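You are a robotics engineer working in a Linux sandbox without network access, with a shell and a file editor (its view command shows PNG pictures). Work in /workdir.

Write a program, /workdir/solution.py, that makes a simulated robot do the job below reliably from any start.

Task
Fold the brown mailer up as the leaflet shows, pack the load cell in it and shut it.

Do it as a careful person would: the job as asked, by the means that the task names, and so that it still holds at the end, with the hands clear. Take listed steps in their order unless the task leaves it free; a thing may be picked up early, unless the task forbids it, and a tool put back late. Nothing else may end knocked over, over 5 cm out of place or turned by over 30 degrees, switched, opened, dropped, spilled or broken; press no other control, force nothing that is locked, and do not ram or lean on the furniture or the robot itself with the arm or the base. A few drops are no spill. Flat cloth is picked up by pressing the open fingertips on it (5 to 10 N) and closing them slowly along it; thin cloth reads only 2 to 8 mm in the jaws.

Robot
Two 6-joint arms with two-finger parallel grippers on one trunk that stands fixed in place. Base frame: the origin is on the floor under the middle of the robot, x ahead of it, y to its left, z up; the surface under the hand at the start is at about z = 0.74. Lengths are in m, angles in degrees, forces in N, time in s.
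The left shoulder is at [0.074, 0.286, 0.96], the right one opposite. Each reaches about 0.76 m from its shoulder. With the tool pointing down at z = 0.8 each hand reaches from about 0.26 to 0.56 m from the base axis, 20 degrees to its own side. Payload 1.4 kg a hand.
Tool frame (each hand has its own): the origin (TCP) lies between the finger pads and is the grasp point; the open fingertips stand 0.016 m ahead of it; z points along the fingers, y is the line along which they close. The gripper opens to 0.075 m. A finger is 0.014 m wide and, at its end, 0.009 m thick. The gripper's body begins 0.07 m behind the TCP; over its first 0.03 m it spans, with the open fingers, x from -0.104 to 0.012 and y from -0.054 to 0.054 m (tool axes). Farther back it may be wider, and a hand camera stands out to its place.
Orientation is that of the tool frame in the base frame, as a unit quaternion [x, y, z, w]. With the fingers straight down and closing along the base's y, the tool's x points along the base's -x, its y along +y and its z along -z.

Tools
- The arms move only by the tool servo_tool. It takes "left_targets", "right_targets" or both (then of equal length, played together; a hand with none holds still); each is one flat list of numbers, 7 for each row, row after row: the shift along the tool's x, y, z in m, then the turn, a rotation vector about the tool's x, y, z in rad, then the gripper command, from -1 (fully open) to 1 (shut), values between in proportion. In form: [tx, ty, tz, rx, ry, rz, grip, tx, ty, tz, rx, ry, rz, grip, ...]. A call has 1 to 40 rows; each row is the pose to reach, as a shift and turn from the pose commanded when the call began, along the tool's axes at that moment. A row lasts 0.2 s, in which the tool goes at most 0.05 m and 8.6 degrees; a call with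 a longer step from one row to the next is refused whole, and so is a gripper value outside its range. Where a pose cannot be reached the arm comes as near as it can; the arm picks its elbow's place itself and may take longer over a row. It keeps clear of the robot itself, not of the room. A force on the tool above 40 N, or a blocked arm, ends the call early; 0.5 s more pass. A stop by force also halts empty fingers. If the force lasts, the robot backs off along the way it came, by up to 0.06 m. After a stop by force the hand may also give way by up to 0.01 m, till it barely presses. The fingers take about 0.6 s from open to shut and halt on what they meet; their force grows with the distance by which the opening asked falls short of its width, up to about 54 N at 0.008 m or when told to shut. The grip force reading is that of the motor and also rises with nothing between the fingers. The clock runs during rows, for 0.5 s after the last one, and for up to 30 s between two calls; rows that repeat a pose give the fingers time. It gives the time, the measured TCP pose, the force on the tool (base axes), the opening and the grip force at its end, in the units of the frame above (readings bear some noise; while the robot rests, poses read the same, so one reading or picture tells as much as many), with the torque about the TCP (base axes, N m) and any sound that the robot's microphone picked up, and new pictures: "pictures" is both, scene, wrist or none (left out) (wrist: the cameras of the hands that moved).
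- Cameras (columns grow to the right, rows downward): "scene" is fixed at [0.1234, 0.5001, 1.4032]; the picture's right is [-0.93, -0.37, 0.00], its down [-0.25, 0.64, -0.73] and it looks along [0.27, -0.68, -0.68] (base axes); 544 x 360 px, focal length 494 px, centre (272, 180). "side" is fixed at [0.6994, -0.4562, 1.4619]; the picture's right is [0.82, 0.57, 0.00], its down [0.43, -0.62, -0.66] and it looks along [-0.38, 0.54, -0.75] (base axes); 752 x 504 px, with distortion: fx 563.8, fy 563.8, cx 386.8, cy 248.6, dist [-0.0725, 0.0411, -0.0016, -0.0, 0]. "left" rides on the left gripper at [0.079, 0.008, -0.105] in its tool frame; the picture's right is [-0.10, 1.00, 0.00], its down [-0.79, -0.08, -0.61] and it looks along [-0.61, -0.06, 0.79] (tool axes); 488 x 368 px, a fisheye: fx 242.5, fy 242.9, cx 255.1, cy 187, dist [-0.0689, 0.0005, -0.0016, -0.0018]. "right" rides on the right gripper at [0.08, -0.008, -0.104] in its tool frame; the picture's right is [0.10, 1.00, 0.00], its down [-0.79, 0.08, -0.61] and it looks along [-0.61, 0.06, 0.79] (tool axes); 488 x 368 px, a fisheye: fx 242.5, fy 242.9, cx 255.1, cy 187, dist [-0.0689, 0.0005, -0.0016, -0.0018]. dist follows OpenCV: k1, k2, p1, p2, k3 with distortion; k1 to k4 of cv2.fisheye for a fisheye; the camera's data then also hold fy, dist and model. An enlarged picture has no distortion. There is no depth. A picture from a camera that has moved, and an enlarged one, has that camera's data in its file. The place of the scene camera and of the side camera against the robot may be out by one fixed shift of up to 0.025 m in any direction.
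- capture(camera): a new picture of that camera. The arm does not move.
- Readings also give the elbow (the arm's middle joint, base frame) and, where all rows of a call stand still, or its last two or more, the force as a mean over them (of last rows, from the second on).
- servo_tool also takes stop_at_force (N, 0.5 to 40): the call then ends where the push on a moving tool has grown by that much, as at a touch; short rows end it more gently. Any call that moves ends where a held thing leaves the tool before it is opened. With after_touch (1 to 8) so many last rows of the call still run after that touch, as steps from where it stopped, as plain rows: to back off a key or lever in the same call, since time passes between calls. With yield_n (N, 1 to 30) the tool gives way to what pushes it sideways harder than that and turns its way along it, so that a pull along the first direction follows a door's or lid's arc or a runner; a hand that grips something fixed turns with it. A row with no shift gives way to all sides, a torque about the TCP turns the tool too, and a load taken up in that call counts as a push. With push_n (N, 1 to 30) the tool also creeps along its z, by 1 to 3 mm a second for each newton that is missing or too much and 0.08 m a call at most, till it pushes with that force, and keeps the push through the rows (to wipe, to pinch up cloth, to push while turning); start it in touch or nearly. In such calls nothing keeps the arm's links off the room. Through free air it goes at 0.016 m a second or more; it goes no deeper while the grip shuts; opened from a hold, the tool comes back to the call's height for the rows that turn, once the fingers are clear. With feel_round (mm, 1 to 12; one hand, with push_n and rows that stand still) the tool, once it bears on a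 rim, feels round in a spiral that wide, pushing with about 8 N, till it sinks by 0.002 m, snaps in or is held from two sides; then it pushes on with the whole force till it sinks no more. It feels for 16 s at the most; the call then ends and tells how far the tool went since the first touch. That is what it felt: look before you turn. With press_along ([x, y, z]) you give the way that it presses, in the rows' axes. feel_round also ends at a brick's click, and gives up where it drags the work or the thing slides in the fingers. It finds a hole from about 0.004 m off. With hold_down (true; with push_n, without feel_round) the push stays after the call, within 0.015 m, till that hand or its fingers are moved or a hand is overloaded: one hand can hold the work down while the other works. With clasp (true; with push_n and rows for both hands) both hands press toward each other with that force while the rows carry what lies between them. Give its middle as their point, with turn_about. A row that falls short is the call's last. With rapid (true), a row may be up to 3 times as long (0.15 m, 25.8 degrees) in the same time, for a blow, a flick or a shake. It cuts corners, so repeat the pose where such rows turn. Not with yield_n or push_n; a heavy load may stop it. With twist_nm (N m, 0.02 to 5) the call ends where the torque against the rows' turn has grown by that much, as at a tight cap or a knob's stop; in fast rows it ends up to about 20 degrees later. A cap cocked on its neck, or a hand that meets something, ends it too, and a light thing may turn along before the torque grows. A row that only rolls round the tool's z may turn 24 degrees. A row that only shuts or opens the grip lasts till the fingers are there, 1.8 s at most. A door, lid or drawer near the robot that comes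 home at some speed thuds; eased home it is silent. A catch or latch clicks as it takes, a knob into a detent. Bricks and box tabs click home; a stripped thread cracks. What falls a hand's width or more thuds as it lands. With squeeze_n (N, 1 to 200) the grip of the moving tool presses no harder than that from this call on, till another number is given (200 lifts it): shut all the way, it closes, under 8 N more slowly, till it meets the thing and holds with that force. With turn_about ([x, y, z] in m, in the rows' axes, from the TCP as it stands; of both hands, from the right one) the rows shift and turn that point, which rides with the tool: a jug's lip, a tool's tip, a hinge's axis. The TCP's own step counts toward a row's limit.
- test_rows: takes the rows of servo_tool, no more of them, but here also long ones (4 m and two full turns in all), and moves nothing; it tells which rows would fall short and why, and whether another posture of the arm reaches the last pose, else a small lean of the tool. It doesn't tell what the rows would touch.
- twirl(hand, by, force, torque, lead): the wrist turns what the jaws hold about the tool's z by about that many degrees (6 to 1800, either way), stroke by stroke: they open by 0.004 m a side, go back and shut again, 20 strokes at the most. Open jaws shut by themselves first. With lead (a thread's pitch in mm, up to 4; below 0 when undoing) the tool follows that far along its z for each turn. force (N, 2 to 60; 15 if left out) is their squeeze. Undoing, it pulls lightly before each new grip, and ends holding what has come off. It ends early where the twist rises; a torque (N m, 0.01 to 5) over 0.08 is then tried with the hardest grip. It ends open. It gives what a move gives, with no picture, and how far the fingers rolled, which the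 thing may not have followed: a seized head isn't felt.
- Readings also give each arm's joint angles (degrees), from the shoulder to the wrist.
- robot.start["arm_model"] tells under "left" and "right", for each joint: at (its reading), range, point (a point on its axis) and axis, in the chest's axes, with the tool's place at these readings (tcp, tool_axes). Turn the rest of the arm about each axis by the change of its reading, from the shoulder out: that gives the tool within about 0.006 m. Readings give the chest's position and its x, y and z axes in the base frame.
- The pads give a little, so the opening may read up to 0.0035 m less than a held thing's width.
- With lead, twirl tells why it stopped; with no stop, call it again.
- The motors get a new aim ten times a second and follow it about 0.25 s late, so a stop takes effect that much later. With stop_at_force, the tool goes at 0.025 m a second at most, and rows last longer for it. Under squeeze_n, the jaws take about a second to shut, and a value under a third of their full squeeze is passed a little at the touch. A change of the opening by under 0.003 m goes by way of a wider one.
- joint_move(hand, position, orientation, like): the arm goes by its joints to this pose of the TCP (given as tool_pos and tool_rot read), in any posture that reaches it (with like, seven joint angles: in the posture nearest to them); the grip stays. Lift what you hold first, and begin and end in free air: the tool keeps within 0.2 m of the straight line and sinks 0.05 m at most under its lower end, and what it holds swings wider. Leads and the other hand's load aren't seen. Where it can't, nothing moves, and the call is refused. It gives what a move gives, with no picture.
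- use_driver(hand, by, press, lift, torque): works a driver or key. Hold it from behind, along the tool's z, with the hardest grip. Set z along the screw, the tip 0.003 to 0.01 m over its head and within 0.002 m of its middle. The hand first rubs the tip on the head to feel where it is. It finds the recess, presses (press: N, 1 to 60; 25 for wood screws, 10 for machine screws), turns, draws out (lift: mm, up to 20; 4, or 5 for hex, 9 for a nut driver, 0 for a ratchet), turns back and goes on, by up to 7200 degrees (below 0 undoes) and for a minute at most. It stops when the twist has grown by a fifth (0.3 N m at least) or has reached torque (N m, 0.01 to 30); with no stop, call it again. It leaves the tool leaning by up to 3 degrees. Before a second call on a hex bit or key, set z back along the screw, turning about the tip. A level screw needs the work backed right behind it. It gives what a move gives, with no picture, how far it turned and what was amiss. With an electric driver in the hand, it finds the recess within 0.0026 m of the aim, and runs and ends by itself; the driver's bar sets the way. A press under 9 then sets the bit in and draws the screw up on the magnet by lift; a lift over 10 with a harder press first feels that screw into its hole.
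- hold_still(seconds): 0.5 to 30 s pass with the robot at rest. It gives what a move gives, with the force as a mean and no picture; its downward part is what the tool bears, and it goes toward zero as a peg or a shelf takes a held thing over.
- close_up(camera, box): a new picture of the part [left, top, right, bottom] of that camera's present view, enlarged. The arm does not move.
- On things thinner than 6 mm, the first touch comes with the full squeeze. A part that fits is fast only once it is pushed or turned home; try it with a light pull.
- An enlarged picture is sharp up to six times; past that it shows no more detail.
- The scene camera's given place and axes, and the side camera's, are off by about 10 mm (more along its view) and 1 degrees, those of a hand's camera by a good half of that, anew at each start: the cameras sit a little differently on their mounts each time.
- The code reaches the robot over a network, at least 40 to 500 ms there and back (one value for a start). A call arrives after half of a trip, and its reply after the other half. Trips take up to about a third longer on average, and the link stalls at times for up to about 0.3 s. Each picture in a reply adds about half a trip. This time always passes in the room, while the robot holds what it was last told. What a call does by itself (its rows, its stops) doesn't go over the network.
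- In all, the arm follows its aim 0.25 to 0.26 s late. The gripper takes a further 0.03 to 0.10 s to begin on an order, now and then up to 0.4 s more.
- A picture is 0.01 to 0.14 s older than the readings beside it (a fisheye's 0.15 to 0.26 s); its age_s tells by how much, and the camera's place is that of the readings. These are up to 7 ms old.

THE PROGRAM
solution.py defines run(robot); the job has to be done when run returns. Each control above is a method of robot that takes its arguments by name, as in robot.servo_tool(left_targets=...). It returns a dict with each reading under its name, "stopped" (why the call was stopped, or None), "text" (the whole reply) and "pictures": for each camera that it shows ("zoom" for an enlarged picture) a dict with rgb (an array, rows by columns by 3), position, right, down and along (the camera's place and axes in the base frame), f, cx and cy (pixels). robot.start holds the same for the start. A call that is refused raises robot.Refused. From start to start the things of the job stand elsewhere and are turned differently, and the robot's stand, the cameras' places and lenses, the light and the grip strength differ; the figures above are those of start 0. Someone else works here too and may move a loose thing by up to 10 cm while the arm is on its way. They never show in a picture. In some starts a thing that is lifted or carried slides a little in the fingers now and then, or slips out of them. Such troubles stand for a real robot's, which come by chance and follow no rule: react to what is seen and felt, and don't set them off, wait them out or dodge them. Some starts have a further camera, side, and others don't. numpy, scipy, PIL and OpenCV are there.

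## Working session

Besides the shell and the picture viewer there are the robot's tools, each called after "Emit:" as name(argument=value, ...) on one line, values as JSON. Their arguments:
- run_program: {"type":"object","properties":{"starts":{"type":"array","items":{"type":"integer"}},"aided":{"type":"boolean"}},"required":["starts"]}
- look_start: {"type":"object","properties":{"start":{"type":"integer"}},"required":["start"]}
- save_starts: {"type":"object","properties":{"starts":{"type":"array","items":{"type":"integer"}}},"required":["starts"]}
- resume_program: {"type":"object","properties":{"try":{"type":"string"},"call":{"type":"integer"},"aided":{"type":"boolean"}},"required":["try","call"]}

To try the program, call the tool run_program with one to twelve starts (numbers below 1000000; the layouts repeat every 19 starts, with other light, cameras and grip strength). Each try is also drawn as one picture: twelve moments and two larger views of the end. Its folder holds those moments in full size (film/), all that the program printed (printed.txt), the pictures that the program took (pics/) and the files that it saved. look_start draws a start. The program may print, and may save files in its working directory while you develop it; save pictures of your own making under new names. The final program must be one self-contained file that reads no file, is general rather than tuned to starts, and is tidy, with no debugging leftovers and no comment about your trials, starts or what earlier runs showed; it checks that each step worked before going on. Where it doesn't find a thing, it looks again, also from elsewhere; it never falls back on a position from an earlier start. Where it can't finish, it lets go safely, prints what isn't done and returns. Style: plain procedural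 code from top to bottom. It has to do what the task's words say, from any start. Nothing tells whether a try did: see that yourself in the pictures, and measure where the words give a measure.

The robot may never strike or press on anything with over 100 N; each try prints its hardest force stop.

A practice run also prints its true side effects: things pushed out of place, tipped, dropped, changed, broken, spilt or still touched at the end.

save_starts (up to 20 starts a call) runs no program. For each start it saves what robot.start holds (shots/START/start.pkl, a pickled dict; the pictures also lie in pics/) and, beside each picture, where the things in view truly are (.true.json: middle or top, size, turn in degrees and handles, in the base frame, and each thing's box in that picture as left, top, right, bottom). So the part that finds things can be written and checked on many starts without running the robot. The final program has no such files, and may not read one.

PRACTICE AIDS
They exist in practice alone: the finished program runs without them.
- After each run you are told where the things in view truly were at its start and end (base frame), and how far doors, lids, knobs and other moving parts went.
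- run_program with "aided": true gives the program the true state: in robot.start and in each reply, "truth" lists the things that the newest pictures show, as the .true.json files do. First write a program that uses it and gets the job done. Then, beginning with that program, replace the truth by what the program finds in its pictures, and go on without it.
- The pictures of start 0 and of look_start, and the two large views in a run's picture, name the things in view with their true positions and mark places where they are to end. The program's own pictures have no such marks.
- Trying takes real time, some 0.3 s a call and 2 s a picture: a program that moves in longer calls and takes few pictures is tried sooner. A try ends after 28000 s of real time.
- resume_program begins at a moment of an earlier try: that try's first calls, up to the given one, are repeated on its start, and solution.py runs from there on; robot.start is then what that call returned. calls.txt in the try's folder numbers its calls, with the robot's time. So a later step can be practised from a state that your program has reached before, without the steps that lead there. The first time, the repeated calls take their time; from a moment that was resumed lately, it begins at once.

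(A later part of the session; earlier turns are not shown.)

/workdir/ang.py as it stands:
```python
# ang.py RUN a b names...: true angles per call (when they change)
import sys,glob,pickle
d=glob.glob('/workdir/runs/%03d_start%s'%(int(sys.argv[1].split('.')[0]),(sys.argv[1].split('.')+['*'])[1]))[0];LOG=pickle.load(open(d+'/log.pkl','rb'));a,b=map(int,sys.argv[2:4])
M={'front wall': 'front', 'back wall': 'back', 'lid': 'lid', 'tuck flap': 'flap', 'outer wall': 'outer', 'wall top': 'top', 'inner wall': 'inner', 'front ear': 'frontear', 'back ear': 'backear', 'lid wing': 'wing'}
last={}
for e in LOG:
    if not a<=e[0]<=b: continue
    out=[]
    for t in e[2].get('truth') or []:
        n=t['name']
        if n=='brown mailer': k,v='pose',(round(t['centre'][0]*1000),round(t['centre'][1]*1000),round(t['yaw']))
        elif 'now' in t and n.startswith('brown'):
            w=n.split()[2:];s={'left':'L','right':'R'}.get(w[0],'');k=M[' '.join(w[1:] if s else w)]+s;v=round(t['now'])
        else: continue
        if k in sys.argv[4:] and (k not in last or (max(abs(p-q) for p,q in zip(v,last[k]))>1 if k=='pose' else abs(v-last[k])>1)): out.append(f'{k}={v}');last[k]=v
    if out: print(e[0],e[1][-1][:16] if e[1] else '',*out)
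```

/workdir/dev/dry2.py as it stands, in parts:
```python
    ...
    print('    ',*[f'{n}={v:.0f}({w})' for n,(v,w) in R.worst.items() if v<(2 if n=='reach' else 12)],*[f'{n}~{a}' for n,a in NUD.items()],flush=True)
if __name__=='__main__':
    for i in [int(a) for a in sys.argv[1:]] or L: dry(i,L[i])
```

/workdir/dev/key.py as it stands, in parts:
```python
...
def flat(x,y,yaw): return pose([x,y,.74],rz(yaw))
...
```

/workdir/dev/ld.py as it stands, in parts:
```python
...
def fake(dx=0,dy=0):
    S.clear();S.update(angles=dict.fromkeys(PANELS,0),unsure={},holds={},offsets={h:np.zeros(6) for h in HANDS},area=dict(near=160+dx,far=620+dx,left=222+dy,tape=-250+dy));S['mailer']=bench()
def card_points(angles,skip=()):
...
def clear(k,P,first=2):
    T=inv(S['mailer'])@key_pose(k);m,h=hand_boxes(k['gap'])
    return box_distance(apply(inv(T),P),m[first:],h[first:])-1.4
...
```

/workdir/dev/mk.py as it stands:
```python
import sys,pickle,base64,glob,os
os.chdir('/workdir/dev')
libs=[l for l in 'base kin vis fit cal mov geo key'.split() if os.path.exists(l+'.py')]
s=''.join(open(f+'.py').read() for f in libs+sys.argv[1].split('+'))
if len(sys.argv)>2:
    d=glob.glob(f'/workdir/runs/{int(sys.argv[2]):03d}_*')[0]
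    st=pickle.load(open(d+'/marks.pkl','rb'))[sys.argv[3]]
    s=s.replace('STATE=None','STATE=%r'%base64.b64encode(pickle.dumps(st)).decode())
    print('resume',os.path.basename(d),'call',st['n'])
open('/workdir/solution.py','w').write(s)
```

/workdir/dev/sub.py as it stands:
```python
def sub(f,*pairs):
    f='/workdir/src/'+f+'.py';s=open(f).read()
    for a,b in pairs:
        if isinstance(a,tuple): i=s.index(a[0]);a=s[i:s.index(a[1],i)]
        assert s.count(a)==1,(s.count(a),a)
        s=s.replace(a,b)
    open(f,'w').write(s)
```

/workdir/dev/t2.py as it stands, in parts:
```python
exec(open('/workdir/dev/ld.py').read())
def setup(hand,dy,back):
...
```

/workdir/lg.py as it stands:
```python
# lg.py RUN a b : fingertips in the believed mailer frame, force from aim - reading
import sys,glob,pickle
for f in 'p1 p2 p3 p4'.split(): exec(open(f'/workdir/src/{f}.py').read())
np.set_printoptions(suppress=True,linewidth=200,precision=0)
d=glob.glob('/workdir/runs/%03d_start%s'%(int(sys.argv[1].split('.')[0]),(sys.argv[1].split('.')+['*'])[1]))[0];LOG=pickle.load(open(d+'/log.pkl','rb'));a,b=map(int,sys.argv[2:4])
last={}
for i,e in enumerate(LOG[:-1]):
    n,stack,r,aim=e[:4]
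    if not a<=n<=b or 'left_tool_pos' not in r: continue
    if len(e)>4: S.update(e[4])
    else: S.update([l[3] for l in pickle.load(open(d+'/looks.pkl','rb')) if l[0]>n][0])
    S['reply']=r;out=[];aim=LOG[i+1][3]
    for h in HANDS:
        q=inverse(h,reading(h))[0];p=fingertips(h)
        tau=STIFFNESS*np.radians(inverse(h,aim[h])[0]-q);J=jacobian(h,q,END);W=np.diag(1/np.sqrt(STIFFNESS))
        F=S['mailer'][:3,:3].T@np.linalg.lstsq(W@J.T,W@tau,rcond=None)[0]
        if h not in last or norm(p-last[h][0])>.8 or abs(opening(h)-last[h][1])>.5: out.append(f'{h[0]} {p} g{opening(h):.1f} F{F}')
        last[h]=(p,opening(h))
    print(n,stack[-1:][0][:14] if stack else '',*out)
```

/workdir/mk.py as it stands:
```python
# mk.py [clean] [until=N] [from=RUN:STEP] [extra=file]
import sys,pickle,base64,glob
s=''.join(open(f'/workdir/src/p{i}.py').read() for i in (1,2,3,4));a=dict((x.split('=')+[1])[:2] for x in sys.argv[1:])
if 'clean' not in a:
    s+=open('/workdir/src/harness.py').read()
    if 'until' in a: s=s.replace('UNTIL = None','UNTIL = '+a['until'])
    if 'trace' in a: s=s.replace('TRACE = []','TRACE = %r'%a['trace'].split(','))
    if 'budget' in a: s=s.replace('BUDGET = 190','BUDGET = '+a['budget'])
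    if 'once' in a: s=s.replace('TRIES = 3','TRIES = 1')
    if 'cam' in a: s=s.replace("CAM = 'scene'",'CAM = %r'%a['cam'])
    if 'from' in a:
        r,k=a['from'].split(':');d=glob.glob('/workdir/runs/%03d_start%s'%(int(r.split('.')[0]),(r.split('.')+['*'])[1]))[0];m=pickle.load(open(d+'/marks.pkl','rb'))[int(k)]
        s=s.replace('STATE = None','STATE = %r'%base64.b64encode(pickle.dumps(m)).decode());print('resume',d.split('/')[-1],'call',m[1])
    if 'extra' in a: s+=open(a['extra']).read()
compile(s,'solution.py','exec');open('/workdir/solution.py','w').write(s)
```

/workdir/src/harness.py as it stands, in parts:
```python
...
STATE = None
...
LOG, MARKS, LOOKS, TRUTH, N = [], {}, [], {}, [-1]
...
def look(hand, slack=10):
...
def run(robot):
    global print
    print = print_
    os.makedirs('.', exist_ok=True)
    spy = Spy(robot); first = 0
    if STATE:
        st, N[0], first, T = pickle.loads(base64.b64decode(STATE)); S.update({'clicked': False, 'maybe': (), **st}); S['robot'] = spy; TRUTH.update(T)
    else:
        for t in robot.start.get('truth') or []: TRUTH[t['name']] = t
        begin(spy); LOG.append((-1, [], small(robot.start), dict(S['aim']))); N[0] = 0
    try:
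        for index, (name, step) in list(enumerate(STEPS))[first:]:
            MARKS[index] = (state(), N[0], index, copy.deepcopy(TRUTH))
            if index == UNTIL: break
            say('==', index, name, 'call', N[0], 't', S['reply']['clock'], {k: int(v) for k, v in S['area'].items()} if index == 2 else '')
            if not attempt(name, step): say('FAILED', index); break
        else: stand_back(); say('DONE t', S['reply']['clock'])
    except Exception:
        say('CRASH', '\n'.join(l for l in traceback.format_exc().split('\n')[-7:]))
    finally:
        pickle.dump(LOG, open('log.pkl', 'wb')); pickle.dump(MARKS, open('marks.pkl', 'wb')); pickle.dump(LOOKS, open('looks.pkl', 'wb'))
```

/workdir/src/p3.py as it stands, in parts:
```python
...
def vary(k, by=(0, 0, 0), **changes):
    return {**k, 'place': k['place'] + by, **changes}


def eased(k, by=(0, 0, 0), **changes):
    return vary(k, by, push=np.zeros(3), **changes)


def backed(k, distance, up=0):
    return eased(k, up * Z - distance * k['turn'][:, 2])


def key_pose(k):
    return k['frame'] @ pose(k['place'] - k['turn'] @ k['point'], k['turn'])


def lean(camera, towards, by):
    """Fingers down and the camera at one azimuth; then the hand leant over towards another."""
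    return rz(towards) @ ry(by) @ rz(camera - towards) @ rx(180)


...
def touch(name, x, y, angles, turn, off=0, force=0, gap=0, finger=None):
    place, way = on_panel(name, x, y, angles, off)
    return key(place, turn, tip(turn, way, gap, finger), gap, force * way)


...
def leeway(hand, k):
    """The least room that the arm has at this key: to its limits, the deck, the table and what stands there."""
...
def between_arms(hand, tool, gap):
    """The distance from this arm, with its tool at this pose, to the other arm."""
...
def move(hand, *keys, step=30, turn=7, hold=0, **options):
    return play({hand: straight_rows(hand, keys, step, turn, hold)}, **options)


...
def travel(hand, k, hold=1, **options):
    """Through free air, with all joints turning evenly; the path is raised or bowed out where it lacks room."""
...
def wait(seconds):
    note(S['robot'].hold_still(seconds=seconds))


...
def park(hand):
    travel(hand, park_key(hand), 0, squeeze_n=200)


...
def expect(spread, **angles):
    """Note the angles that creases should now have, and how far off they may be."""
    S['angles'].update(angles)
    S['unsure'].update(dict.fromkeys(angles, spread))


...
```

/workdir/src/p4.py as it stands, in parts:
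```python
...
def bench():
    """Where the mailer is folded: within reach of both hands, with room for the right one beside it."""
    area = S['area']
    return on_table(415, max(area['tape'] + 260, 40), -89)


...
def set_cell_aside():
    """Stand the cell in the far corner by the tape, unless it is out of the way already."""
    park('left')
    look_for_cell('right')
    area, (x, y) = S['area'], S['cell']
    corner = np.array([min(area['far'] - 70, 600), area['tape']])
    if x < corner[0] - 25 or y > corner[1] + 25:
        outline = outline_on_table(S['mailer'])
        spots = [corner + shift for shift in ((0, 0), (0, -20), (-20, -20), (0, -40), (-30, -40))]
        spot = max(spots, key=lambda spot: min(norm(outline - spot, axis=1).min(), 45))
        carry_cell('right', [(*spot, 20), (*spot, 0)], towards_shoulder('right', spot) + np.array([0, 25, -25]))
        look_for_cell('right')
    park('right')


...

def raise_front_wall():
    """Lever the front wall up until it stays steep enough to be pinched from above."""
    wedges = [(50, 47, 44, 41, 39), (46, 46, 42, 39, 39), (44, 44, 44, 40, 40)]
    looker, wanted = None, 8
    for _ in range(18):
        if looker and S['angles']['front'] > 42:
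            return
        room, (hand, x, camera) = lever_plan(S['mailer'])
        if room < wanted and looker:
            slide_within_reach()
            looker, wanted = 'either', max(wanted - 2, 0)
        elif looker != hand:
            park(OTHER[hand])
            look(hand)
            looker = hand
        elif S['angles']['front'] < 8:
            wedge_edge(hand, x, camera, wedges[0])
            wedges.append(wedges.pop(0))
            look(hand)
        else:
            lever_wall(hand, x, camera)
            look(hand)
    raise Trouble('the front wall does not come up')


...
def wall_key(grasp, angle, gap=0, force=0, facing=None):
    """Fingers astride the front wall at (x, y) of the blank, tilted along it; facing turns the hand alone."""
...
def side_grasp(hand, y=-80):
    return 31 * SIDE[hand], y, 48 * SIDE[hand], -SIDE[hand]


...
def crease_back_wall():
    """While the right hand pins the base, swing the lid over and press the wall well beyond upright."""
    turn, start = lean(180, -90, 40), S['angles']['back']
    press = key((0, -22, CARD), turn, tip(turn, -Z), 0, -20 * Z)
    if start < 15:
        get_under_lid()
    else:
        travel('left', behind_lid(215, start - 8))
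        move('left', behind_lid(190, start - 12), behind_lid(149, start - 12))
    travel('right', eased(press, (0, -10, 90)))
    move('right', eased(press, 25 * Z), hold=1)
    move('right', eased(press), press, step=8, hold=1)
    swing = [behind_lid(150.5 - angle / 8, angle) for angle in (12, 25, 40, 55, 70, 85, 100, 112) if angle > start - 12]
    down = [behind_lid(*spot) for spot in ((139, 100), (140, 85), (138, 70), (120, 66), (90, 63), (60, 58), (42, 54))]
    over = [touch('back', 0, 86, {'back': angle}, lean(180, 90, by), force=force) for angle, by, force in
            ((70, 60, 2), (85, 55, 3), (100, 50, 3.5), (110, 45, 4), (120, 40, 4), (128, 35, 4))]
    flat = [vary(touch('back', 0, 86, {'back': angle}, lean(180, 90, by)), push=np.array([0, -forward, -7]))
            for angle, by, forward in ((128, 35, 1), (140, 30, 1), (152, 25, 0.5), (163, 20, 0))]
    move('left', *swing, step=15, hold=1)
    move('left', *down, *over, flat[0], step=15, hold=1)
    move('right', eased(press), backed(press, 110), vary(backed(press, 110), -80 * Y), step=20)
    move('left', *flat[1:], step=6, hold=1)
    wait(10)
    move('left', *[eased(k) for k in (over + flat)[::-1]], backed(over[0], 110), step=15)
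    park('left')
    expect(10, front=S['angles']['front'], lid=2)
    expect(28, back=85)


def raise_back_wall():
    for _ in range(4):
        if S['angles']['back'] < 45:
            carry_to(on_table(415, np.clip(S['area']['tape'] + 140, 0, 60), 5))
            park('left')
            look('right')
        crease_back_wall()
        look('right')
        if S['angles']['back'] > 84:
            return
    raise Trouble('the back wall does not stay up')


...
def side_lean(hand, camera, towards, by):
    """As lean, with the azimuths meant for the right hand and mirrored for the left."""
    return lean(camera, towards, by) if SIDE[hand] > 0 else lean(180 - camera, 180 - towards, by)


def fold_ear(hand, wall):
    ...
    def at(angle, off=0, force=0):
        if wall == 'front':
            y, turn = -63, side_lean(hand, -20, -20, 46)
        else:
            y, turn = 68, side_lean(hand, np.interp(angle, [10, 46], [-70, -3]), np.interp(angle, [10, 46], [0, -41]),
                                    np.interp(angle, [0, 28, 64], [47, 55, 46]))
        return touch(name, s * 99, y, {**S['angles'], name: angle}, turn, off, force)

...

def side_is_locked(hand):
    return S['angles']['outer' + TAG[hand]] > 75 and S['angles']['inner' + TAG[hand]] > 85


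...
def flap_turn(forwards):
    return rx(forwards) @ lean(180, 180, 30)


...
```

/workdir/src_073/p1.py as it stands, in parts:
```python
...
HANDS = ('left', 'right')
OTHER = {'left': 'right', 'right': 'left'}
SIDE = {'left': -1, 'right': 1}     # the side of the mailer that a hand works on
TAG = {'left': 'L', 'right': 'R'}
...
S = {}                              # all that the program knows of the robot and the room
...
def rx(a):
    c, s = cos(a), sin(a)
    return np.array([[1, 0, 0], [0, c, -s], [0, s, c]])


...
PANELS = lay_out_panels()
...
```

View /tmp/s.png

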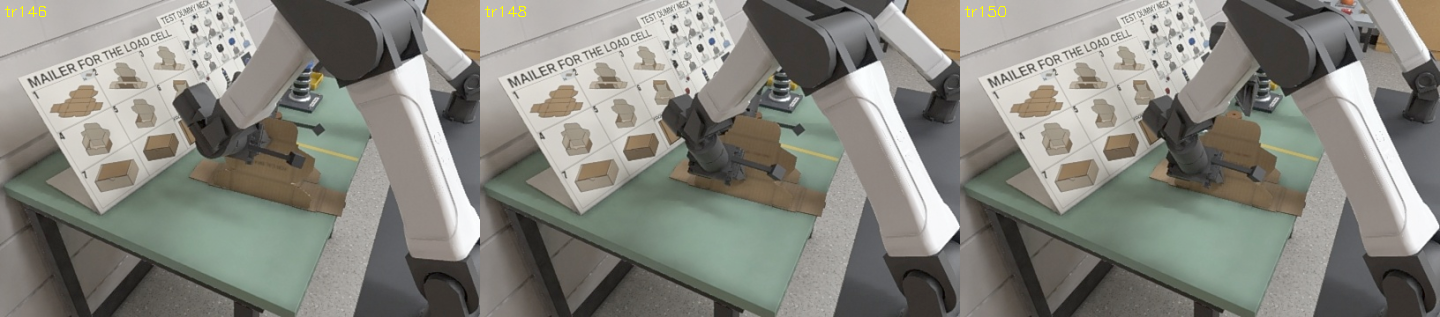

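```bash
cd /workdir; for s in 10 7 0 5 12; do echo "-- $s"; awk '/== 3/,/== 4/' runs/076_start$s/out.txt | sed -E 's/.*look . (\[[^]]*\]).*(front=[0-9/-]*).*/\1\2/; s/.*look.*/-/; s/.*stopped stopped in (row [0-9]*).*/STOP \1/; /^>>/d; /^==/d' | tr -s ' ' | tr '\n' ' '; echo; done; python3 lg.py 76.12 68 73;  python3 lg.py 76.12 95 100; for s in 5 0; do awk '/== 5/,0' runs/076_start$s/out.txt | cut -c1-150 | head -32; done
```

```text
-- 10
- STOP row 2 - [405 32 -74]front=10/12 [403 32 -74]front=14/14 [402 29 -75]front=18/14 [401 30 -75]front=14/14 [400 30 -75]front=16/14 [400 30 -75]front=15/14 [400 29 -75]front=14/14 [398 28 -75]front=16/13 [398 28 -75]front=15/14 [397 27 -76]front=14/14 [397 27 -76]front=16/14 [396 26 -76]front=13/13 [396 26 -76]front=15/14 [395 25 -76]front=13/14 [394 25 -76]front=29/28 [395 25 -76]front=45/44 
-- 7
- - - [355 86 -94]front=11/9 STOP row 14 [371 83 -95]front=27/29 [371 84 -95]front=44/44 
-- 0
- - - [ 369 -40 -100]front=10/12 [ 368 -39 -100]front=13/13 [ 372 -37 -101]front=24/13 STOP row 2 [ 373 -37 -101]front=19/14 STOP row 2 [ 384 -36 -103]front=24/26 [ 384 -37 -103]front=40/41 [ 385 -38 -103]front=58/58 
-- 5
- [ 505 213 -124]front=9/12 [ 503 214 -124]front=18/18 [ 512 211 -123]front=30/30 [ 525 205 -122]front=30/30 [ 489 206 -122]front=29/30 [ 489 207 -122]front=29/30 [ 497 204 -121]front=37/37 [ 497 204 -121]front=45/46 
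-- 12
- [389 62 -1]front=18/18 [389 65 -1]front=19/19 [389 66 0]front=20/19 [389 76 0]front=23/22 [390 96 1]front=46/24 
68 lever_wall l [ 22. -59.  81.] g75.0 F[ 0. -0. -1.] r [-101. -424.  250.] g74.8 F[-0. -0. -0.]
69 lever_wall l [ 24. -60.  51.] g75.0 F[-0. -0. -1.]
70 lever_wall l [ 23. -60.  13.] g75.0 F[-0. -0. -1.]
71 lever_wall l [ 22. -61.   1.] g75.0 F[  0.  -2. -15.]
72 lever_wall l [ 24. -42.  19.] g46.2 F[ -1.   2. -12.]
73 lever_wall l [ 18. -50.  35.] g73.5 F[0. 0. 0.]
95 lever_wall l [ 22. -59.  78.] g73.5 F[ 0.  0. -0.] r [-107. -436.  250.] g74.8 F[-0. -0. -0.]
96 lever_wall l [ 21. -59.  50.] g73.5 F[ 0.  0. -1.]
97 lever_wall l [ 22. -59.  15.] g73.5 F[ 0. -0. -2.]
98 lever_wall l [ 22. -60.   1.] g73.5 F[  0.  -2. -15.]
99 lever_wall l [ 24. -46.  19.] g47.8 F[ -0.   3. -12.]
100 lever_wall l [ 18. -50.  33.] g73.5 F[0. 1. 1.]
== 5 turn the mailer to face the robot call 166 t 356.1 
  169 look l [418  53   6] [-4.2 -6.  -0. ] front=45/45 back=84/83 q 0.98
  179 look l [421 213 -89] [-2.1 -2.7 -1.3] front=53/52 back=79/78 q 0.94
== 6 fold the left ears in call 179 t 391.2 
  182 look r [420 217 -89] [-2.9  0.7 -0.8] front=52/52 back=78/78 q 1.00
  189 look l [418 219 -88] [-2.4 -1.4 -0.9] front=87/89 back=78/77 q 0.95
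  199 look l [428 206 -90] [-2.9 -2.7 -1.2] front=89/90 back=82/82 frontearL=81/85 backearL=12/-99 wingL=0/60 q 0.87
  205 look l [427 205 -90] [-2.3 -2.9 -1.3] front=89/90 back=83/83 backearL=9/-99 wingL=0/64 q 0.87
  211 look l [424 206 -90] [-2.1 -2.8 -1. ] front=89/91 back=83/83 backearL=8/-99 wingL=0/66 q 0.87
>> 211 Trying to fold the left ears in: the left ears do not stay in.
  222 look r [438 211 -85] [-4.1 -0.7 -0.2] front=54/52 back=81/82 wingL=0/66 q 0.94
  229 look l [437 214 -85] [-2.6 -2.9 -0.7] front=88/88 back=80/80 wingL=0/66 q 0.89
  235 look l [441 205 -86] [-2.4 -3.1 -0.9] front=87/91 back=82/83 backearL=13/-99 wingL=0/66 q 0.88
  241 look l [440 204 -86] [-2.1 -3.  -1. ] front=90/91 back=83/83 backearL=11/-99 wingL=0/67 q 0.88
  247 look l [441 203 -86] [-2.9 -2.3 -1.2] front=89/91 back=84/83 backearL=12/-99 wingL=0/68 q 0.88
>> 247 Trying to fold the left ears in: the left ears do not stay in.
  258 look r [457 208 -82] [-3.9 -1.2 -0.3] front=54/52 back=82/82 wingL=0/68 q 0.93
  265 look l [459 212 -82] [-3.2 -2.8 -0.7] front=89/88 back=79/79 wingL=0/68 q 0.89
  271 look l [460 203 -83] [-2.1 -3.3 -0.8] front=87/90 back=84/83 backearL=12/-99 wingL=0/68 q 0.89
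  277 look l [459 201 -83] [-2.8 -3.7 -1. ] front=87/91 back=84/83 backearL=14/12 wingL=0/68 q 0.89
  283 look l [459 201 -83] [-2.3 -3.1 -1. ] front=86/91 back=84/83 backearL=13/12 wingL=0/68 q 0.86
>> 283 Trying to fold the left ears in: the left ears do not stay in.
  294 look r [475 207 -80] [-2.9 -0.8 -0.7] front=53/52 back=83/82 wingL=0/68 q 0.88
  301 look l [476 212 -79] [-2.2 -3.1 -1.2] front=88/88 back=81/79 wingL=0/68 q 0.90
  307 look l [481 199 -81] [-2.8 -4.  -0.9] front=88/90 back=85/83 backearL=12/-99 wingL=0/68 q 0.89
  313 look l [478 199 -81] [-1.9 -4.5 -0.9] front=88/91 back=83/83 backearL=14/14 wingL=0/68 q 0.90
  319 look l [477 199 -81] [-2.3 -4.3 -0.9] front=88/91 back=83/83 backearL=14/14 wingL=0/68 q 0.90
>> 319 Trying to fold the left ears in: the left ears do not stay in.
FAILED 6
== 5 turn the mailer to face the robot call 293 t 721.7 
  296 look r [ 416 -148   -3] [-2.6 -3.7 -0.7] front=48/48 back=82/82 q 1.00
  306 look r [420  13 -75] [-0.7 -2.5 -0.9] front=57/58 back=78/76 q 0.95
  309 look l [419  13 -75] [-1.8 -2.7 -0.7] front=58/58 back=77/76 q 0.93
  319 look l [418  40 -89] [-1.9 -2.6 -0.2] front=58/58 back=76/76 q 0.98
== 6 fold the left ears in call 319 t 790.8 
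  322 look r [418  42 -89] [-1.6 -0.8 -0.2] front=57/58 back=77/76 q 0.96
  329 look l [418  42 -89] [-2.8 -3.1 -0.5] front=91/89 back=76/74 q 0.94
  339 look l [419  35 -90] [-2.5 -2.9 -0.8] front=89/90 back=82/82 frontearL=82/74 backearL=8/-99 wingL=0/63 q 0.82
  345 look l [418  34 -90] [-1.8 -3.  -0.9] front=89/91 back=82/82 backearL=9/-99 wingL=0/67 q 0.81
  351 look l [417  32 -90] [-2.5 -3.  -0.2] front=91/91 back=82/82 backearL=10/-99 wingL=0/68 q 0.82
>> 351 Trying to fold the left ears in: the left ears do not stay in.
  362 look r [431  36 -87] [-2.7 -0.6 -0.3] front=59/58 back=80/81 wingL=0/68 q 0.84
  369 look l [433  38 -87] [-1.8 -4.2 -0.7] front=89/88 back=80/80 wingL=0/68 q 0.81
  375 look l [431  30 -88] [-2.2 -3.8 -1. ] front=92/91 back=83/82 backearL=9/-99 wingL=0/68 q 0.82
  381 look l [430  30 -88] [-2. -3. -1.] front=93/91 back=83/82 backearL=11/-99 wingL=0/69 q 0.85
  387 look l [429  29 -88] [-2.4 -3.6 -1. ] front=95/92 back=83/82 backearL=12/-99 wingL=0/69 q 0.83
>> 387 Trying to fold the left ears in: the left ears do not stay in.
  402 look r [439  34 -85] [-4.5 -0.7 -0.9] front=62/58 back=77/81 wingL=0/69 q 0.64 0.58 0.57 0.39 0.25
  409 look l [443  35 -85] [-3.5 -3.9 -0.8] front=93/88 back=79/79 wingL=0/69 q 0.81
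  415 look l [446  24 -87] [-2.8 -3.  -0.6] front=94/90 back=82/82 backearL=13/-99 wingL=0/69 q 0.81
  421 look l [443  27 -86] [-2.  -3.3 -0.1] front=89/90 back=82/82 backearL=16/-99 wingL=0/69 q 0.82
  427 look l [442  26 -86] [-2.2 -3.1 -0.2] front=88/90 back=82/82 backearL=15/-99 wingL=0/69 q 0.82
>> 427 Trying to fold the left ears in: the left ears do not stay in.
  438 look r [455  30 -83] [-1.5 -1.3 -0.2] front=58/58 back=81/80 wingL=0/69 q 0.84
  447 look l [456  31 -82] [-1.6 -2.1 -0.4] front=89/89 back=80/79 wingL=0/69 q 0.78 0.86
  453 look l [458  20 -85] [-2.9 -3.2 -0.7] front=93/90 back=80/80 backearL=16/-99 wingL=0/69 q 0.82
  459 look l [457  19 -84] [-1.9 -3.9 -0.5] front=90/91 back=82/82 backearL=18/-99 wingL=0/69 q 0.82
  465 look l [456  19 -84] [-2.3 -4.1 -0.5] front=90/91 back=82/82 backearL=16/-99 wingL=0/69 q 0.82
>> 465 Trying to fold the left ears in: the left ears do not stay in.
FAILED 6
```

```bash
cd /workdir; cat dev/ld.py | head -60; ls -t dev | head -8; python3 lg.py 76.5 190 194
```

```text
import sys,glob,pickle,copy
for f in 'p1 p2 p3 p4'.split(): exec(compile(open(f'/workdir/src/{f}.py').read(),f,'exec'))
np.set_printoptions(suppress=True,linewidth=200,precision=0)
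def rundir(r): return glob.glob('/workdir/runs/%03d_start%s'%(int(r.split('.')[0]),(r.split('.')+['*'])[1]))[0]
def fake(dx=0,dy=0):
    S.clear();S.update(angles=dict.fromkeys(PANELS,0),unsure={},holds={},offsets={h:np.zeros(6) for h in HANDS},area=dict(near=160+dx,far=620+dx,left=222+dy,tape=-250+dy));S['mailer']=bench()
def card_points(angles,skip=()):
    P=[];F=panel_frames(angles)
    for i,(n,(_,_,_,o)) in enumerate(PANELS.items()):
        if n in skip: continue
        g=np.mgrid[-200:200:6,-100:230:6].reshape(2,-1).T
        ins=STENCILS[i][(g[:,1]+150)*2,(g[:,0]+200)*2]>0
        pts=np.r_[np.c_[g[ins],np.zeros(ins.sum())],FINE_RIM[0][FINE_RIM[2]==i]]
        P.append(apply(F[n],pts))
    return np.vstack(P)
def clear(k,P,first=2):
    T=inv(S['mailer'])@key_pose(k);m,h=hand_boxes(k['gap'])
    return box_distance(apply(inv(T),P),m[first:],h[first:])-1.4
def load_view(run,n):
    d=rundir(run);LOG=pickle.load(open(d+'/log.pkl','rb'));LK=pickle.load(open(d+'/looks.pkl','rb'))
    l=[x for x in LK if x[0]<=n][-1];S.clear();S.update({'maybe':(),**copy.deepcopy(l[3])})
    r=[e for e in LOG if e[0]==n][0][2];S['reply']=[e[2] for e in LOG if e[0]<=n and 'left_tool_pos' in e[2]][-1];pic=dict(r['pictures'][l[1]]);pic['rgb']=cv2.imdecode(np.frombuffer(pic['rgb'],np.uint8),1)
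    return make_view(l[1],pic),pic['rgb'],l
def draw(view, rgb, frame, angles):
    im = (255 * (rgb[..., ::-1] / 255.) ** .75).astype(np.uint8).copy()
    F = placed_panels(inv(camera_pose(view)) @ frame, angles); P = place_points(F, FINE_RIM[0], FINE_RIM[2])
    for u in project(view['lens'], P[first_hit(F, P, [0]) > .97]) * 16: cv2.circle(im, tuple(np.int32(u).tolist()), 10, (0, 0, 255), -1, cv2.LINE_AA, 4)
    return im
def log_view(LOG,n,hand=None):
    e=[e for e in LOG if e[0]==n][0];hand=hand or list(e[2]['pictures'])[0]
    S['reply']=[x[2] for x in LOG if x[0]<=n and 'left_tool_pos' in x[2]][-1];pic=dict(e[2]['pictures'][hand]);pic['rgb']=cv2.imdecode(np.frombuffer(pic['rgb'],np.uint8),1)
    return make_view(hand,pic),pic['rgb']
def bgr(rgb): return (255*(rgb[...,::-1]/255.)**.75).astype(np.uint8)
def g3(a): return np.dstack([np.uint8(np.clip(a,0,1)*255)]*3)
t2.py
dry2.py
t1.py
sub.py
ld.py
forces.py
t4.py
t3.py
190 fold_ear l [-154.   76.  100.] g0.1 F[ 0.  0. -0.] r [ 32. -45.  36.] g2.6 F[ 0.  0. -3.]
191 fold_ear l [-103.   74.   13.] g0.1 F[-0.  0.  1.]
192 fold_ear l [-84.  59.  40.] g0.1 F[ 8.  4. -7.] r [ 43. -37.  35.] g2.6 F[-3. -0. -5.]
193 fold_ear l [-140.   30.  106.] g0.1 F[-1. -1.  2.] r [ 41. -37.  35.] g2.6 F[-3. -0. -4.]
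194 fold_ear l [-151.  -68.   94.] g0.1 F[-0.  0.  0.]
```

```bash
cd /workdir; cat dev/t2.py | head -40; cat > dev/t5.py <<'P'
exec(open('/workdir/dev/ld.py').read())
fake(50,100);hand='left';s=-1;name='backearL'
def report(fn,back,y=68):
    S['angles'].update(front=90,back=back);out=[]
    for a in np.linspace(10,155,9):
        A={**S['angles'],name:a};k=touch(name,s*99,y,A,fn(a));r=[]
        for grp in (('wingL',),('lid','flap'),('back',),(name,),('base','outerL','topL','innerL'),('front','frontearL')):
            r.append(clear(k,card_points(A,[n for n in PANELS if n not in grp]),0 if grp[0]!=name else 2))
        print('%4d'%a,k['place'],np.array(r),'lee %.0f'%leeway(hand,k))
new=lambda a:side_lean(hand,np.interp(a,[10,46],[-70,-3]),np.interp(a,[10,46],[0,-41]),np.interp(a,[0,28,64],[47,55,46]))
old=lambda a:side_lean(hand,np.interp(a,[0,50],[-75,-90]),np.interp(a,[10,60],[0,-60]),45)
if __name__=='__main__':
    report(new,78);report(old,78)
P
python3 dev/t5.py
```

```text
exec(open('/workdir/dev/ld.py').read())
def setup(hand,dy,back):
    fake(0,dy);S['area']['tape']=-250+dy;S['mailer']=bench();S['angles'].update(front=90,back=back)
    o=OTHER[hand];T=key_pose(wall_key(side_grasp(o),90));S['reply']={o+'_tool_pos':T[:3,3]/1000,o+'_tool_rot':Rotation.from_matrix(T[:3,:3]).as_quat(),o+'_opening':.002}
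for camera,towards,by in ((-20,-10,46),(-10,-15,46),(0,-10,46),(0,-20,46),(-20,-20,46),(10,-10,46),(20,0,46),(20,-10,46)):
      V=[]
      for hand,dy in (('left',0),('left',200),('right',0),('right',200)):
        setup(hand,dy,92);name='frontear'+TAG[hand];v=[]
        for angle in (0,10,46,82,100,119,137,155):
            A={**S['angles'],name:angle,'backear'+TAG[hand]:85};P=card_points(A,skip=[name,'outerL','outerR','topL','topR','innerL','innerR','base'])[::2];E=card_points(A,skip=[n for n in PANELS if n!=name])
            k=touch(name,SIDE[hand]*99,-63,A,side_lean(hand,camera,towards,by),12*(angle==0),1.5)
            v.append((clear(k,P,0),leeway(hand,k),between_arms(hand,key_pose(k),0),clear(k,E,2 if angle else 0)))
        V.append(v)
      m=np.min(V,0).round().astype(int);print(camera,towards,by,'card',m[:,0],'ear',m[:,3],'leeway',m[:,1].min(),'arms',m[:,2].min())
  10 [-99.  45.  26.] [24. 39. 26.  0. 13. 87.] lee 38
  28 [-96.  37.  27.] [ 5. 35. 23.  0. 17. 54.] lee 13
  46 [-91.  30.  29.] [25. 35. 25.  0. 17. 32.] lee 34
  64 [-84.  24.  30.] [25. 31. 21.  1. 19. 33.] lee 47
  82 [-75.  21.  31.] [27. 28. 18.  2. 20. 30.] lee 47
 100 [-66.  21.  31.] [29. 28. 18.  4. 18. 26.] lee 45
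 118 [-58.  24.  30.] [37. 34. 21.  6. 13. 16.] lee 40
 136 [-50.  29.  29.] [32. 31. 16.  7. 12. 14.] lee 39
 155 [-45.  36.  28.] [24. 24.  9.  9. 11.  7.] lee 38
  10 [-99.  45.  26.] [19. 41. 27. -0. 13. 87.] lee 45
  28 [-96.  37.  27.] [17. 38. 25. -0. 15. 72.] lee 50
  46 [-91.  30.  29.] [ 9. 36. 24. -0. 19. 54.] lee 53
  64 [-84.  24.  30.] [11. 32. 22.  0. 22. 41.] lee 48
  82 [-75.  21.  31.] [11. 28. 20.  3. 22. 37.] lee 48
 100 [-66.  21.  31.] [12. 25. 22.  6. 19. 30.] lee 44
 118 [-58.  24.  30.] [12. 19. 22.  6. 14. 24.] lee 40
 136 [-50.  29.  29.] [ 6. 11. 17.  6. 12. 25.] lee 38
 155 [-45.  36.  28.] [ 0.  3. 10.  4. 11. 26.] lee 37
```

```bash
cd /workdir; cat > dev/t6.py <<'P'
exec(open('/workdir/dev/ld.py').read())
def setup(hand,dy,back):
    fake(0,dy);S['area']['tape']=-250+dy;S['mailer']=bench();S['angles'].update(front=90,back=back)
    o=OTHER[hand];T=key_pose(wall_key(side_grasp(o),90));S['reply']={o+'_tool_pos':T[:3,3]/1000,o+'_tool_rot':Rotation.from_matrix(T[:3,:3]).as_quat(),o+'_opening':.002}
AS=np.r_[0,np.linspace(10,155,17)];C={}
for hand in HANDS:
  name='backear'+TAG[hand]
  for a in AS:
    A={'front':90,'back':84,name:a}
    C[hand,a]=card_points(A,[n for n in PANELS if n not in('wing'+TAG[hand],'lid','flap')]),card_points(A,[n for n in PANELS if n not in ('front','frontear'+TAG[hand],'outer'+TAG[hand],'inner'+TAG[hand])])[::2],card_points(A,[n for n in PANELS if n!=name])
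res=[]
for cam,t1,by in product(((-75,-90),(-75,-75),(-85,-85),(-75,-105),(-60,-75)),((10,60,-60),(10,46,-55),(10,60,-45),(0,40,-60)),(45,52,58)):
    V=[]
    for hand,dy in (('left',0),('left',200),('right',0),('right',200)):
        setup(hand,dy,84);name='backear'+TAG[hand];v=[]
        for a in AS:
            k=touch(name,SIDE[hand]*99,68,{**S['angles'],name:a},side_lean(hand,np.interp(a,[0,50],cam),np.interp(a,t1[:2],[0,t1[2]]),by),18*(a==0),1.5)
            P,Q,E=C[hand,a]
            v.append((clear(k,P,0) if dy==0 and hand=='left' else 99,clear(k,Q,0) if dy==0 and hand=='left' else 99,clear(k,E,2) if dy==0 and hand=='left' else 99,leeway(hand,k),between_arms(hand,key_pose(k),0)))
        V.append(v)
    m=np.min(V,0);res.append((min(m[:,0].min(),m[:,1].min()+3,m[:,3].min(),m[:,4].min()),cam,t1,by,m))
for r in sorted(res,key=lambda r:-r[0])[:7]: print(r[1:4],r[4].min(0),'wing',r[4][:,0].round().astype(int))
print([ (r[4].min(0),r[4][:,0]) for r in res][0])
P
time python3 dev/t6.py
```

```text
((-75, -75), (10, 60, -60), 52) [ 2. 11.  0. 13. 41.] wing [32 28 26 19 10  6 10 12 13 14 15 14 13 12 10  7  4  2]
((-75, -75), (0, 40, -60), 52) [ 2. 11. -0. 13. 41.] wing [32 26 18  8  8 11 12 12 13 14 15 14 13 12 10  7  4  2]
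((-60, -75), (10, 60, -60), 52) [ 2. 11.  0. 13. 41.] wing [29 26 20 14  7  6 10 12 13 14 15 14 13 12 10  7  4  2]
((-60, -75), (0, 40, -60), 52) [ 2. 11. -0. 13. 41.] wing [29 19 11  3  8 11 12 12 13 14 15 14 13 12 10  7  4  2]
((-85, -85), (10, 60, -60), 52) [-0. 10.  0. 15. 54.] wing [31 30 30 26 19 11 10 12 12 12 12 14 14 12  8  5  2  0]
((-85, -85), (0, 40, -60), 52) [-0. 10. -0. 15. 54.] wing [31 30 25 17 10 11 12 12 12 12 12 14 14 12  8  5  2  0]
((-75, -105), (10, 60, -60), 52) [-0.  7.  0. 19. 55.] wing [32 30 30 30 28 26 22 19 18 17 14 10  8  9 10  7  4  0]
(array([-8., 12., -0., 31., 52.]), array([21., 19., 20., 19., 14.,  9.,  4.,  2.,  2.,  2.,  2.,  4.,  6.,  4.,  2., -1., -4., -8.]))
real	0m58.045s
user	0m55.211s
sys	0m0.251s
```

```bash
cd /workdir; python3 ang.py 76.10 75 125 front pose | tr '\n' ';'; echo; python3 lg.py 76.10 88 93; grep -n "look" runs/076_start10/out.txt | sed -n 2,5p | cut -c1-80;  python3 ang.py 76.12 66 103 front pose| tr '\n' ';'; echo; diff <(sed -n '/^def lever_wall/,/^def raise_front/p' src_073/p4.py) <(sed -n '/^def lever_wall/,/^def raise_front/p' src/p4.py) | grep '^<'; for s in 10 12 7 0 5; do awk '/== 3/,/== 4/' runs/073_start$s/out.txt | sed -E 's/.*look . (\[[^]]*\]).*front=[0-9-]*\/([0-9-]*).*/\2/; s/.*look.*/-/; s/.*stopped stopped in (row [0-9]*).*/STOP \1/; /^>>/d; /^==/d' | tr -s ' ' | tr '\n' ' '; echo; done
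```

```text
75 wedge_edge pose=(399, 43, -73) front=1;78 wedge_edge front=36;79 wedge_edge front=12;87 lever_wall pose=(397, 41, -73) front=14;105 lever_wall pose=(395, 40, -73);123 lever_wall pose=(393, 39, -73);
88 lever_wall l [-25. -60.  31.] g73.9 F[0. 1. 0.] r [ 344. -226.  249.] g74.9 F[-0. -0.  0.]
89 lever_wall l [-23. -60.  81.] g73.9 F[ 0. -0.  1.]
90 snapshot l [-60.  -8. 136.] g73.9 F[-0. -0.  1.]
92 lever_wall l [-21. -60.  80.] g73.9 F[-0. -0. -1.] r [ 344. -224.  249.] g74.9 F[-0. -0.  0.]
93 lever_wall l [-22. -61.  50.] g73.9 F[-0.  0. -1.]
12:  73 look l [404  31 -75] [  5.3 -11.7  -1.9]  q 0.96
13:  82 look l [405  32 -74] [ 6.6 -9.8 -1.2] front=10/12 q 0.96
14:  91 look l [403  32 -74] [  6.3 -10.3  -1.3] front=14/14 q 0.96
15:  100 look l [402  29 -75] [  5.7 -12.1  -2. ] front=18/14 q 0.96
66 snapshot pose=(391, 59, -1) front=18;73 lever_wall pose=(390, 61, -1);81 lever_wall pose=(391, 59, -2);82 lever_wall pose=(391, 63, -1);90 lever_wall pose=(391, 66, -1) front=22;91 lever_wall pose=(391, 71, -1);99 lever_wall pose=(391, 86, 0) front=24;100 lever_wall pose=(391, 91, 0);
<         _, y, z = edge(angle) - [0, heel, CARD]
<         by = azimuth([-y, z]) - np.degrees(np.arcsin(height / np.hypot(y, z)))
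<         k = heel_key(x, heel, camera, by, np.sqrt(y * y + z * z - height ** 2) - 9.5, -16 * Z)
<     move(hand, *keys[1:], hold=2, squeeze_n=20)
- 12 31 47 54 
- 16 32 48 
- - - STOP row 9 - 26 43 STOP row 3 43 STOP row 3 FAILED 3 
- - - 7 22 33 44 56 
- 12 22 29 36 44 STOP row 3 44 STOP row 4 44 44 44 56 
```

```bash
cd /workdir; python3 - <<'P'
exec(open('dev/sub.py').read())
old=open('src_073/p4.py').read();i=old.index('def lever_wall');old=old[i:old.index('def raise_front_wall',i)]
sub('p4',(("def lever_wall","def raise_front_wall"),old),
(("            y, turn = 68, side_lean(","        return touch(name, s * 99"),
'''            y, turn = 68, side_lean(hand, np.interp(angle, [0, 50], [-75, -100]),
                                    np.interp(angle, [10, 60], [0, -60]), 52)
'''),
(("    flat = [vary(touch('back'","    park('left')\n    expect(10, front"),
'''    flat = [vary(touch('back', 0, 86, {'back': angle}, lean(180, 90, by)), push=np.array([0, -1, -7]))
            for angle, by in ((128, 35), (141, 30))]
    move('left', *swing, step=15, hold=1)
    move('left', *down, *over, flat[0], step=15, hold=1)
    move('right', eased(press), backed(press, 110), vary(backed(press, 110), -80 * Y), step=20)
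    move('left', flat[1], step=6, hold=1)
    wait(5)
    move('left', *[eased(k) for k in (over + flat)[::-1]], backed(over[0], 110), step=15)
'''),
("    expect(28, back=85)","    expect(28, back=80)"),
("        if S['angles']['back'] > 84:\n","        if S['angles']['back'] > 76:\n"),
("def side_is_locked(hand):",'''def right_back_wall(hand):
    """Push the back wall upright from behind, so that its ear lies level in the side wall."""
    s, turn, now = SIDE[hand], side_lean(hand, -75, 0, 52), S['angles']['back']
    start, end = (touch('back', s * 56, 84, {'back': angle}, turn, *rest) for angle, *rest in ((now, 16), (94, 0, 4)))
    travel(hand, vary(start, (s * 80, 5, 80)))
    move(hand, vary(start, (s * 40, 5, 30)), start, hold=1)
    move(hand, end, step=6, hold=3)
    move(hand, start, vary(start, (s * 40, 5, 30)), vary(start, (s * 80, 5, 80)), step=15)
    expect(8, back=84)


def side_is_locked(hand):'''),
("""    look(hand)
    for _ in range(3):
        if side_is_locked(hand):
            return
""","""    look(hand)
    if S['angles']['back'] < 87 and not side_is_locked(hand):
        right_back_wall(hand)
        look(hand, 5)
    for _ in range(3):
        if side_is_locked(hand):
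            return
"""))
sub('harness',("""    if STATE:
        st, N[0], first, T = pickle.loads(base64.b64decode(STATE));""","""    if STATE and robot.start['clock'] > 0:
        st, N[0], first, T = min(pickle.loads(base64.b64decode(STATE)), key=lambda m: abs(m[0]['reply']['clock'] - robot.start['clock']));"""))
s=open('mk.py').read();i=s.index("        r,k=a['from']");j=s.index("    if 'extra'")
s=s[:i]+'''        M=[]
        for f in a['from'].split(','):
            r,k=f.split(':');d=glob.glob('/workdir/runs/%03d_start%s'%(int(r.split('.')[0]),(r.split('.')+['*'])[1]))[0];m=pickle.load(open(d+'/marks.pkl','rb'))[int(k)];M.append(m);print('resume',d.split('/')[-1],'call',m[1])
        s=s.replace('STATE = None','STATE = %r'%base64.b64encode(pickle.dumps(M)).decode())
'''+s[j:]
open('mk.py','w').write(s)
P
cat > dev/t7.py <<'P'
exec(open('/workdir/dev/t6.py').read().split('AS=')[0])
for hand,dy in (('left',0),('left',200),('right',0),('right',200)):
    setup(hand,dy,76);s=SIDE[hand];turn=side_lean(hand,-75,0,52);out=[]
    S['angles'].update(backearL=80,backearR=80,frontearL=80,frontearR=80,outerR=42,outerL=90*(hand=='right'))
    start,end=(touch('back',s*56,84,{'back':a},turn,*r) for a,*r in ((76,16),(94,0,4)))
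    for k,b in ((vary(start,(s*80,5,80)),76),(vary(start,(s*40,5,30)),76),(start,76),(end,94)):
        out.append((clear(k,card_points({**S['angles'],'back':b}),2),leeway(hand,k)))
    print(hand,dy,np.array(out).T.tolist().__repr__()[:0],np.array(out).T)
P
python3 dev/t7.py; python3 mk.py from=76.5:6 trace=fold_flap,shut_lid,square_front
```

```text
left 0  [[46. 13. -1. -1.]
 [53. 37. 32. 49.]]
left 200  [[ 46.  13.  -1.  -1.]
 [-64.  -2.  32.  49.]]
right 0  [[46. 13. -2. -1.]
 [45. 31. 28. 49.]]
right 200  [[46. 13. -2. -1.]
 [45. 31.  8. 49.]]
resume 076_start5 call 179
```

```bash
cd /workdir; cat > dev/t7.py <<'P'
exec(open('/workdir/dev/t6.py').read().split('AS=')[0])
for cam,tw,by in ((-75,0,52),(-75,15,52),(-90,15,52),(-90,25,45),(-110,20,45),(-90,40,45)):
  R=[]
  for hand,dy in (('left',0),('left',200),('right',0),('right',200)):
    setup(hand,dy,76);s=SIDE[hand];turn=side_lean(hand,cam,tw,by);out=[]
    S['angles'].update(backearL=80,backearR=80,frontearL=80,frontearR=80,outerR=42,outerL=90*(hand=='right'))
    start,end=(touch('back',s*56,84,{'back':a},turn,*r) for a,*r in ((76,16),(94,0,4)))
    for k,b in ((vary(start,(s*50,15,85)),76),(vary(start,(s*25,5,30)),76),(start,76),(end,94)):
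        out.append((clear(k,card_points({**S['angles'],'back':b}),2),leeway(hand,k)))
    R.append(np.array(out).T)
  print(cam,tw,by,np.min(R,0)[0],np.array(R)[:,1].min(1))
P
python3 dev/t7.py
```

```text
-75 0 52 [26.  6. -2. -1.] [ 32. -56.  28.   8.]
-75 15 52 [28. 12.  4.  2.] [ -63. -262. -100. -250.]
-90 15 52 [27. 13. 12.  2.] [ -55. -263.  -88. -228.]
-90 25 45 [28. 14. 16.  4.] [-170. -314. -234. -446.]
-110 20 45 [28. 13. 15.  3.] [ -92. -261. -146. -336.]
-90 40 45 [29. 16. 19.  6.] [-360. -450. -453. -737.]
```

```bash
cd /workdir; cat > dev/t7.py <<'P'
exec(open('/workdir/dev/t6.py').read().split('AS=')[0])
res=[];PC={}
for cam,tw,by,x,y in product((-75,-90,-105),(-5,0,4),(45,52,60),(60,),(84,100)):
  R=[]
  for hand,dy in (('left',0),('left',200),('right',0),('right',200)):
    setup(hand,dy,76);s=SIDE[hand];turn=side_lean(hand,cam,tw,by);out=[]
    S['angles'].update(backearL=80,backearR=80,frontearL=80,frontearR=80,outerR=42,outerL=90*(hand=='right'))
    start,end=(touch('back',s*x,y,{'back':a},turn,*r) for a,*r in ((76,20),(94,0,4)))
    for k,b in ((vary(start,(s*40,10,85)),76),(vary(start,(s*20,5,30)),76),(start,76),(end,94)):
        if (hand,b) not in PC: PC[hand,b]=card_points({**S['angles'],'back':b})
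        out.append((clear(k,PC[hand,b],2) if dy==0 else 99,leeway(hand,k)))
    R.append(np.array(out).T)
  m=np.min(R,0);res.append((min(m[0,:3].min(),m[0,3]+8,m[1].min()+5),(cam,tw,by,x,y),m[0],m[1]))
for r in sorted(res,key=lambda r:-r[0])[:6]: print(*r[1:])
P
python3 dev/t7.py
```

```text
(-75, -5, 52, 60, 84) [21.  6. -1. -4.] [-6. 34. 31. 50.]
(-105, -5, 45, 60, 100) [34.  9.  3. -3.] [-7. 23. 10. 74.]
(-90, -5, 45, 60, 84) [21.  4. -2. -3.] [ 9. 36. 19. 67.]
(-105, -5, 45, 60, 84) [20.  7. -2. -4.] [ 9. 45. 28. 58.]
(-90, -5, 45, 60, 100) [33.  7. -0. -2.] [-8. 14.  1. 79.]
(-75, -5, 45, 60, 84) [22.  3. -3. -5.] [-2. 14. -2. 62.]
```

```bash
cd /workdir; python3 - <<'P'
exec(open('dev/sub.py').read())
sub('p4',(("def right_back_wall(hand):","def side_is_locked(hand):"),'''def right_back_wall(hand):
    """Nudge the lid from behind, so that the back wall's ear comes to lie level in the side wall."""
    s, turn, now = SIDE[hand], rx(18) @ side_lean(hand, 0, 0, 30), S['angles']['back']
    start, *keys = (touch('flap', s * 5, 203, {'back': angle}, turn, off) for angle, off in (
        (now, 18), (88, 0), (96, 0), (104, 0)))
    travel(hand, vary(start, (s * 15, 0, 45)))
    move(hand, start, *keys, step=12, hold=3)
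    move(hand, *keys[::-1], start, step=8)
    move(hand, vary(start, (s * 15, 0, 45)))
    expect(8, back=83)


'''),("S['angles']['back'] < 87 and not","S['angles']['back'] < 83 and not"))
P
cat > dev/t7.py <<'P'
exec(open('/workdir/dev/t6.py').read().split('AS=')[0])
for hand,dy in (('left',0),('left',200),('right',0),('right',200)):
    setup(hand,dy,74);s=SIDE[hand];turn=rx(18)@side_lean(hand,0,0,30);out=[]
    start,end=(touch('flap',s*5,203,{'back':a},turn,o) for a,o in ((74,18),(104,0)))
    for k,b in ((vary(start,(s*15,0,45)),74),(start,74),(end,104)):
        out.append((clear(k,card_points({**S['angles'],'back':b}),0),leeway(hand,k),between_arms(hand,key_pose(k),0)))
    print(hand,dy,*np.array(out).T)
P
python3 dev/t7.py; python3 mk.py from=76.5:6 trace=right_back_wall,fold_flap,shut_lid,square_front
```

```text
left 0 [22. -0. -2.] [130. 126. 161.] [68. 35. 19.]
left 200 [22. -0. -2.] [ 92.  98. 105.] [61. 31. 11.]
right 0 [22. -0. -2.] [116. 126. 162.] [75. 41. 19.]
right 200 [22. -0. -2.] [-296. -273.   -6.] [91. 59. 19.]
resume 076_start5 call 179
```

```bash
cd /workdir; python3 - <<'P'
exec(open('dev/sub.py').read())
sub('p4',(("def right_back_wall(hand):","def side_is_locked(hand):"),'''def right_back_wall():
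    """Nudge the lid from behind, so that the back wall's ears come to lie level in the side walls."""
    start, *keys = (touch('flap', -5, 205, {'back': angle}, flap_turn(15), off) for angle, off in (
        (S['angles']['back'], 25), (88, 0), (96, 0), (104, 0)))
    travel('left', vary(start, (-15, 0, 45)))
    move('left', start, *keys, step=12, hold=3)
    move('left', *keys[::-1], start, step=8)
    move('left', vary(start, (-15, 0, 45)))
    expect(8, back=83)


'''),("""    if S['angles']['back'] < 83 and not side_is_locked(hand):
        right_back_wall(hand)
""","""    if hand == 'left' and S['angles']['back'] < 83 and not side_is_locked(hand):
        right_back_wall()
"""))
P
python3 mk.py from=76.5:6 trace=right_back_wall,fold_flap,shut_lid,square_front
```

```text
resume 076_start5 call 179
```

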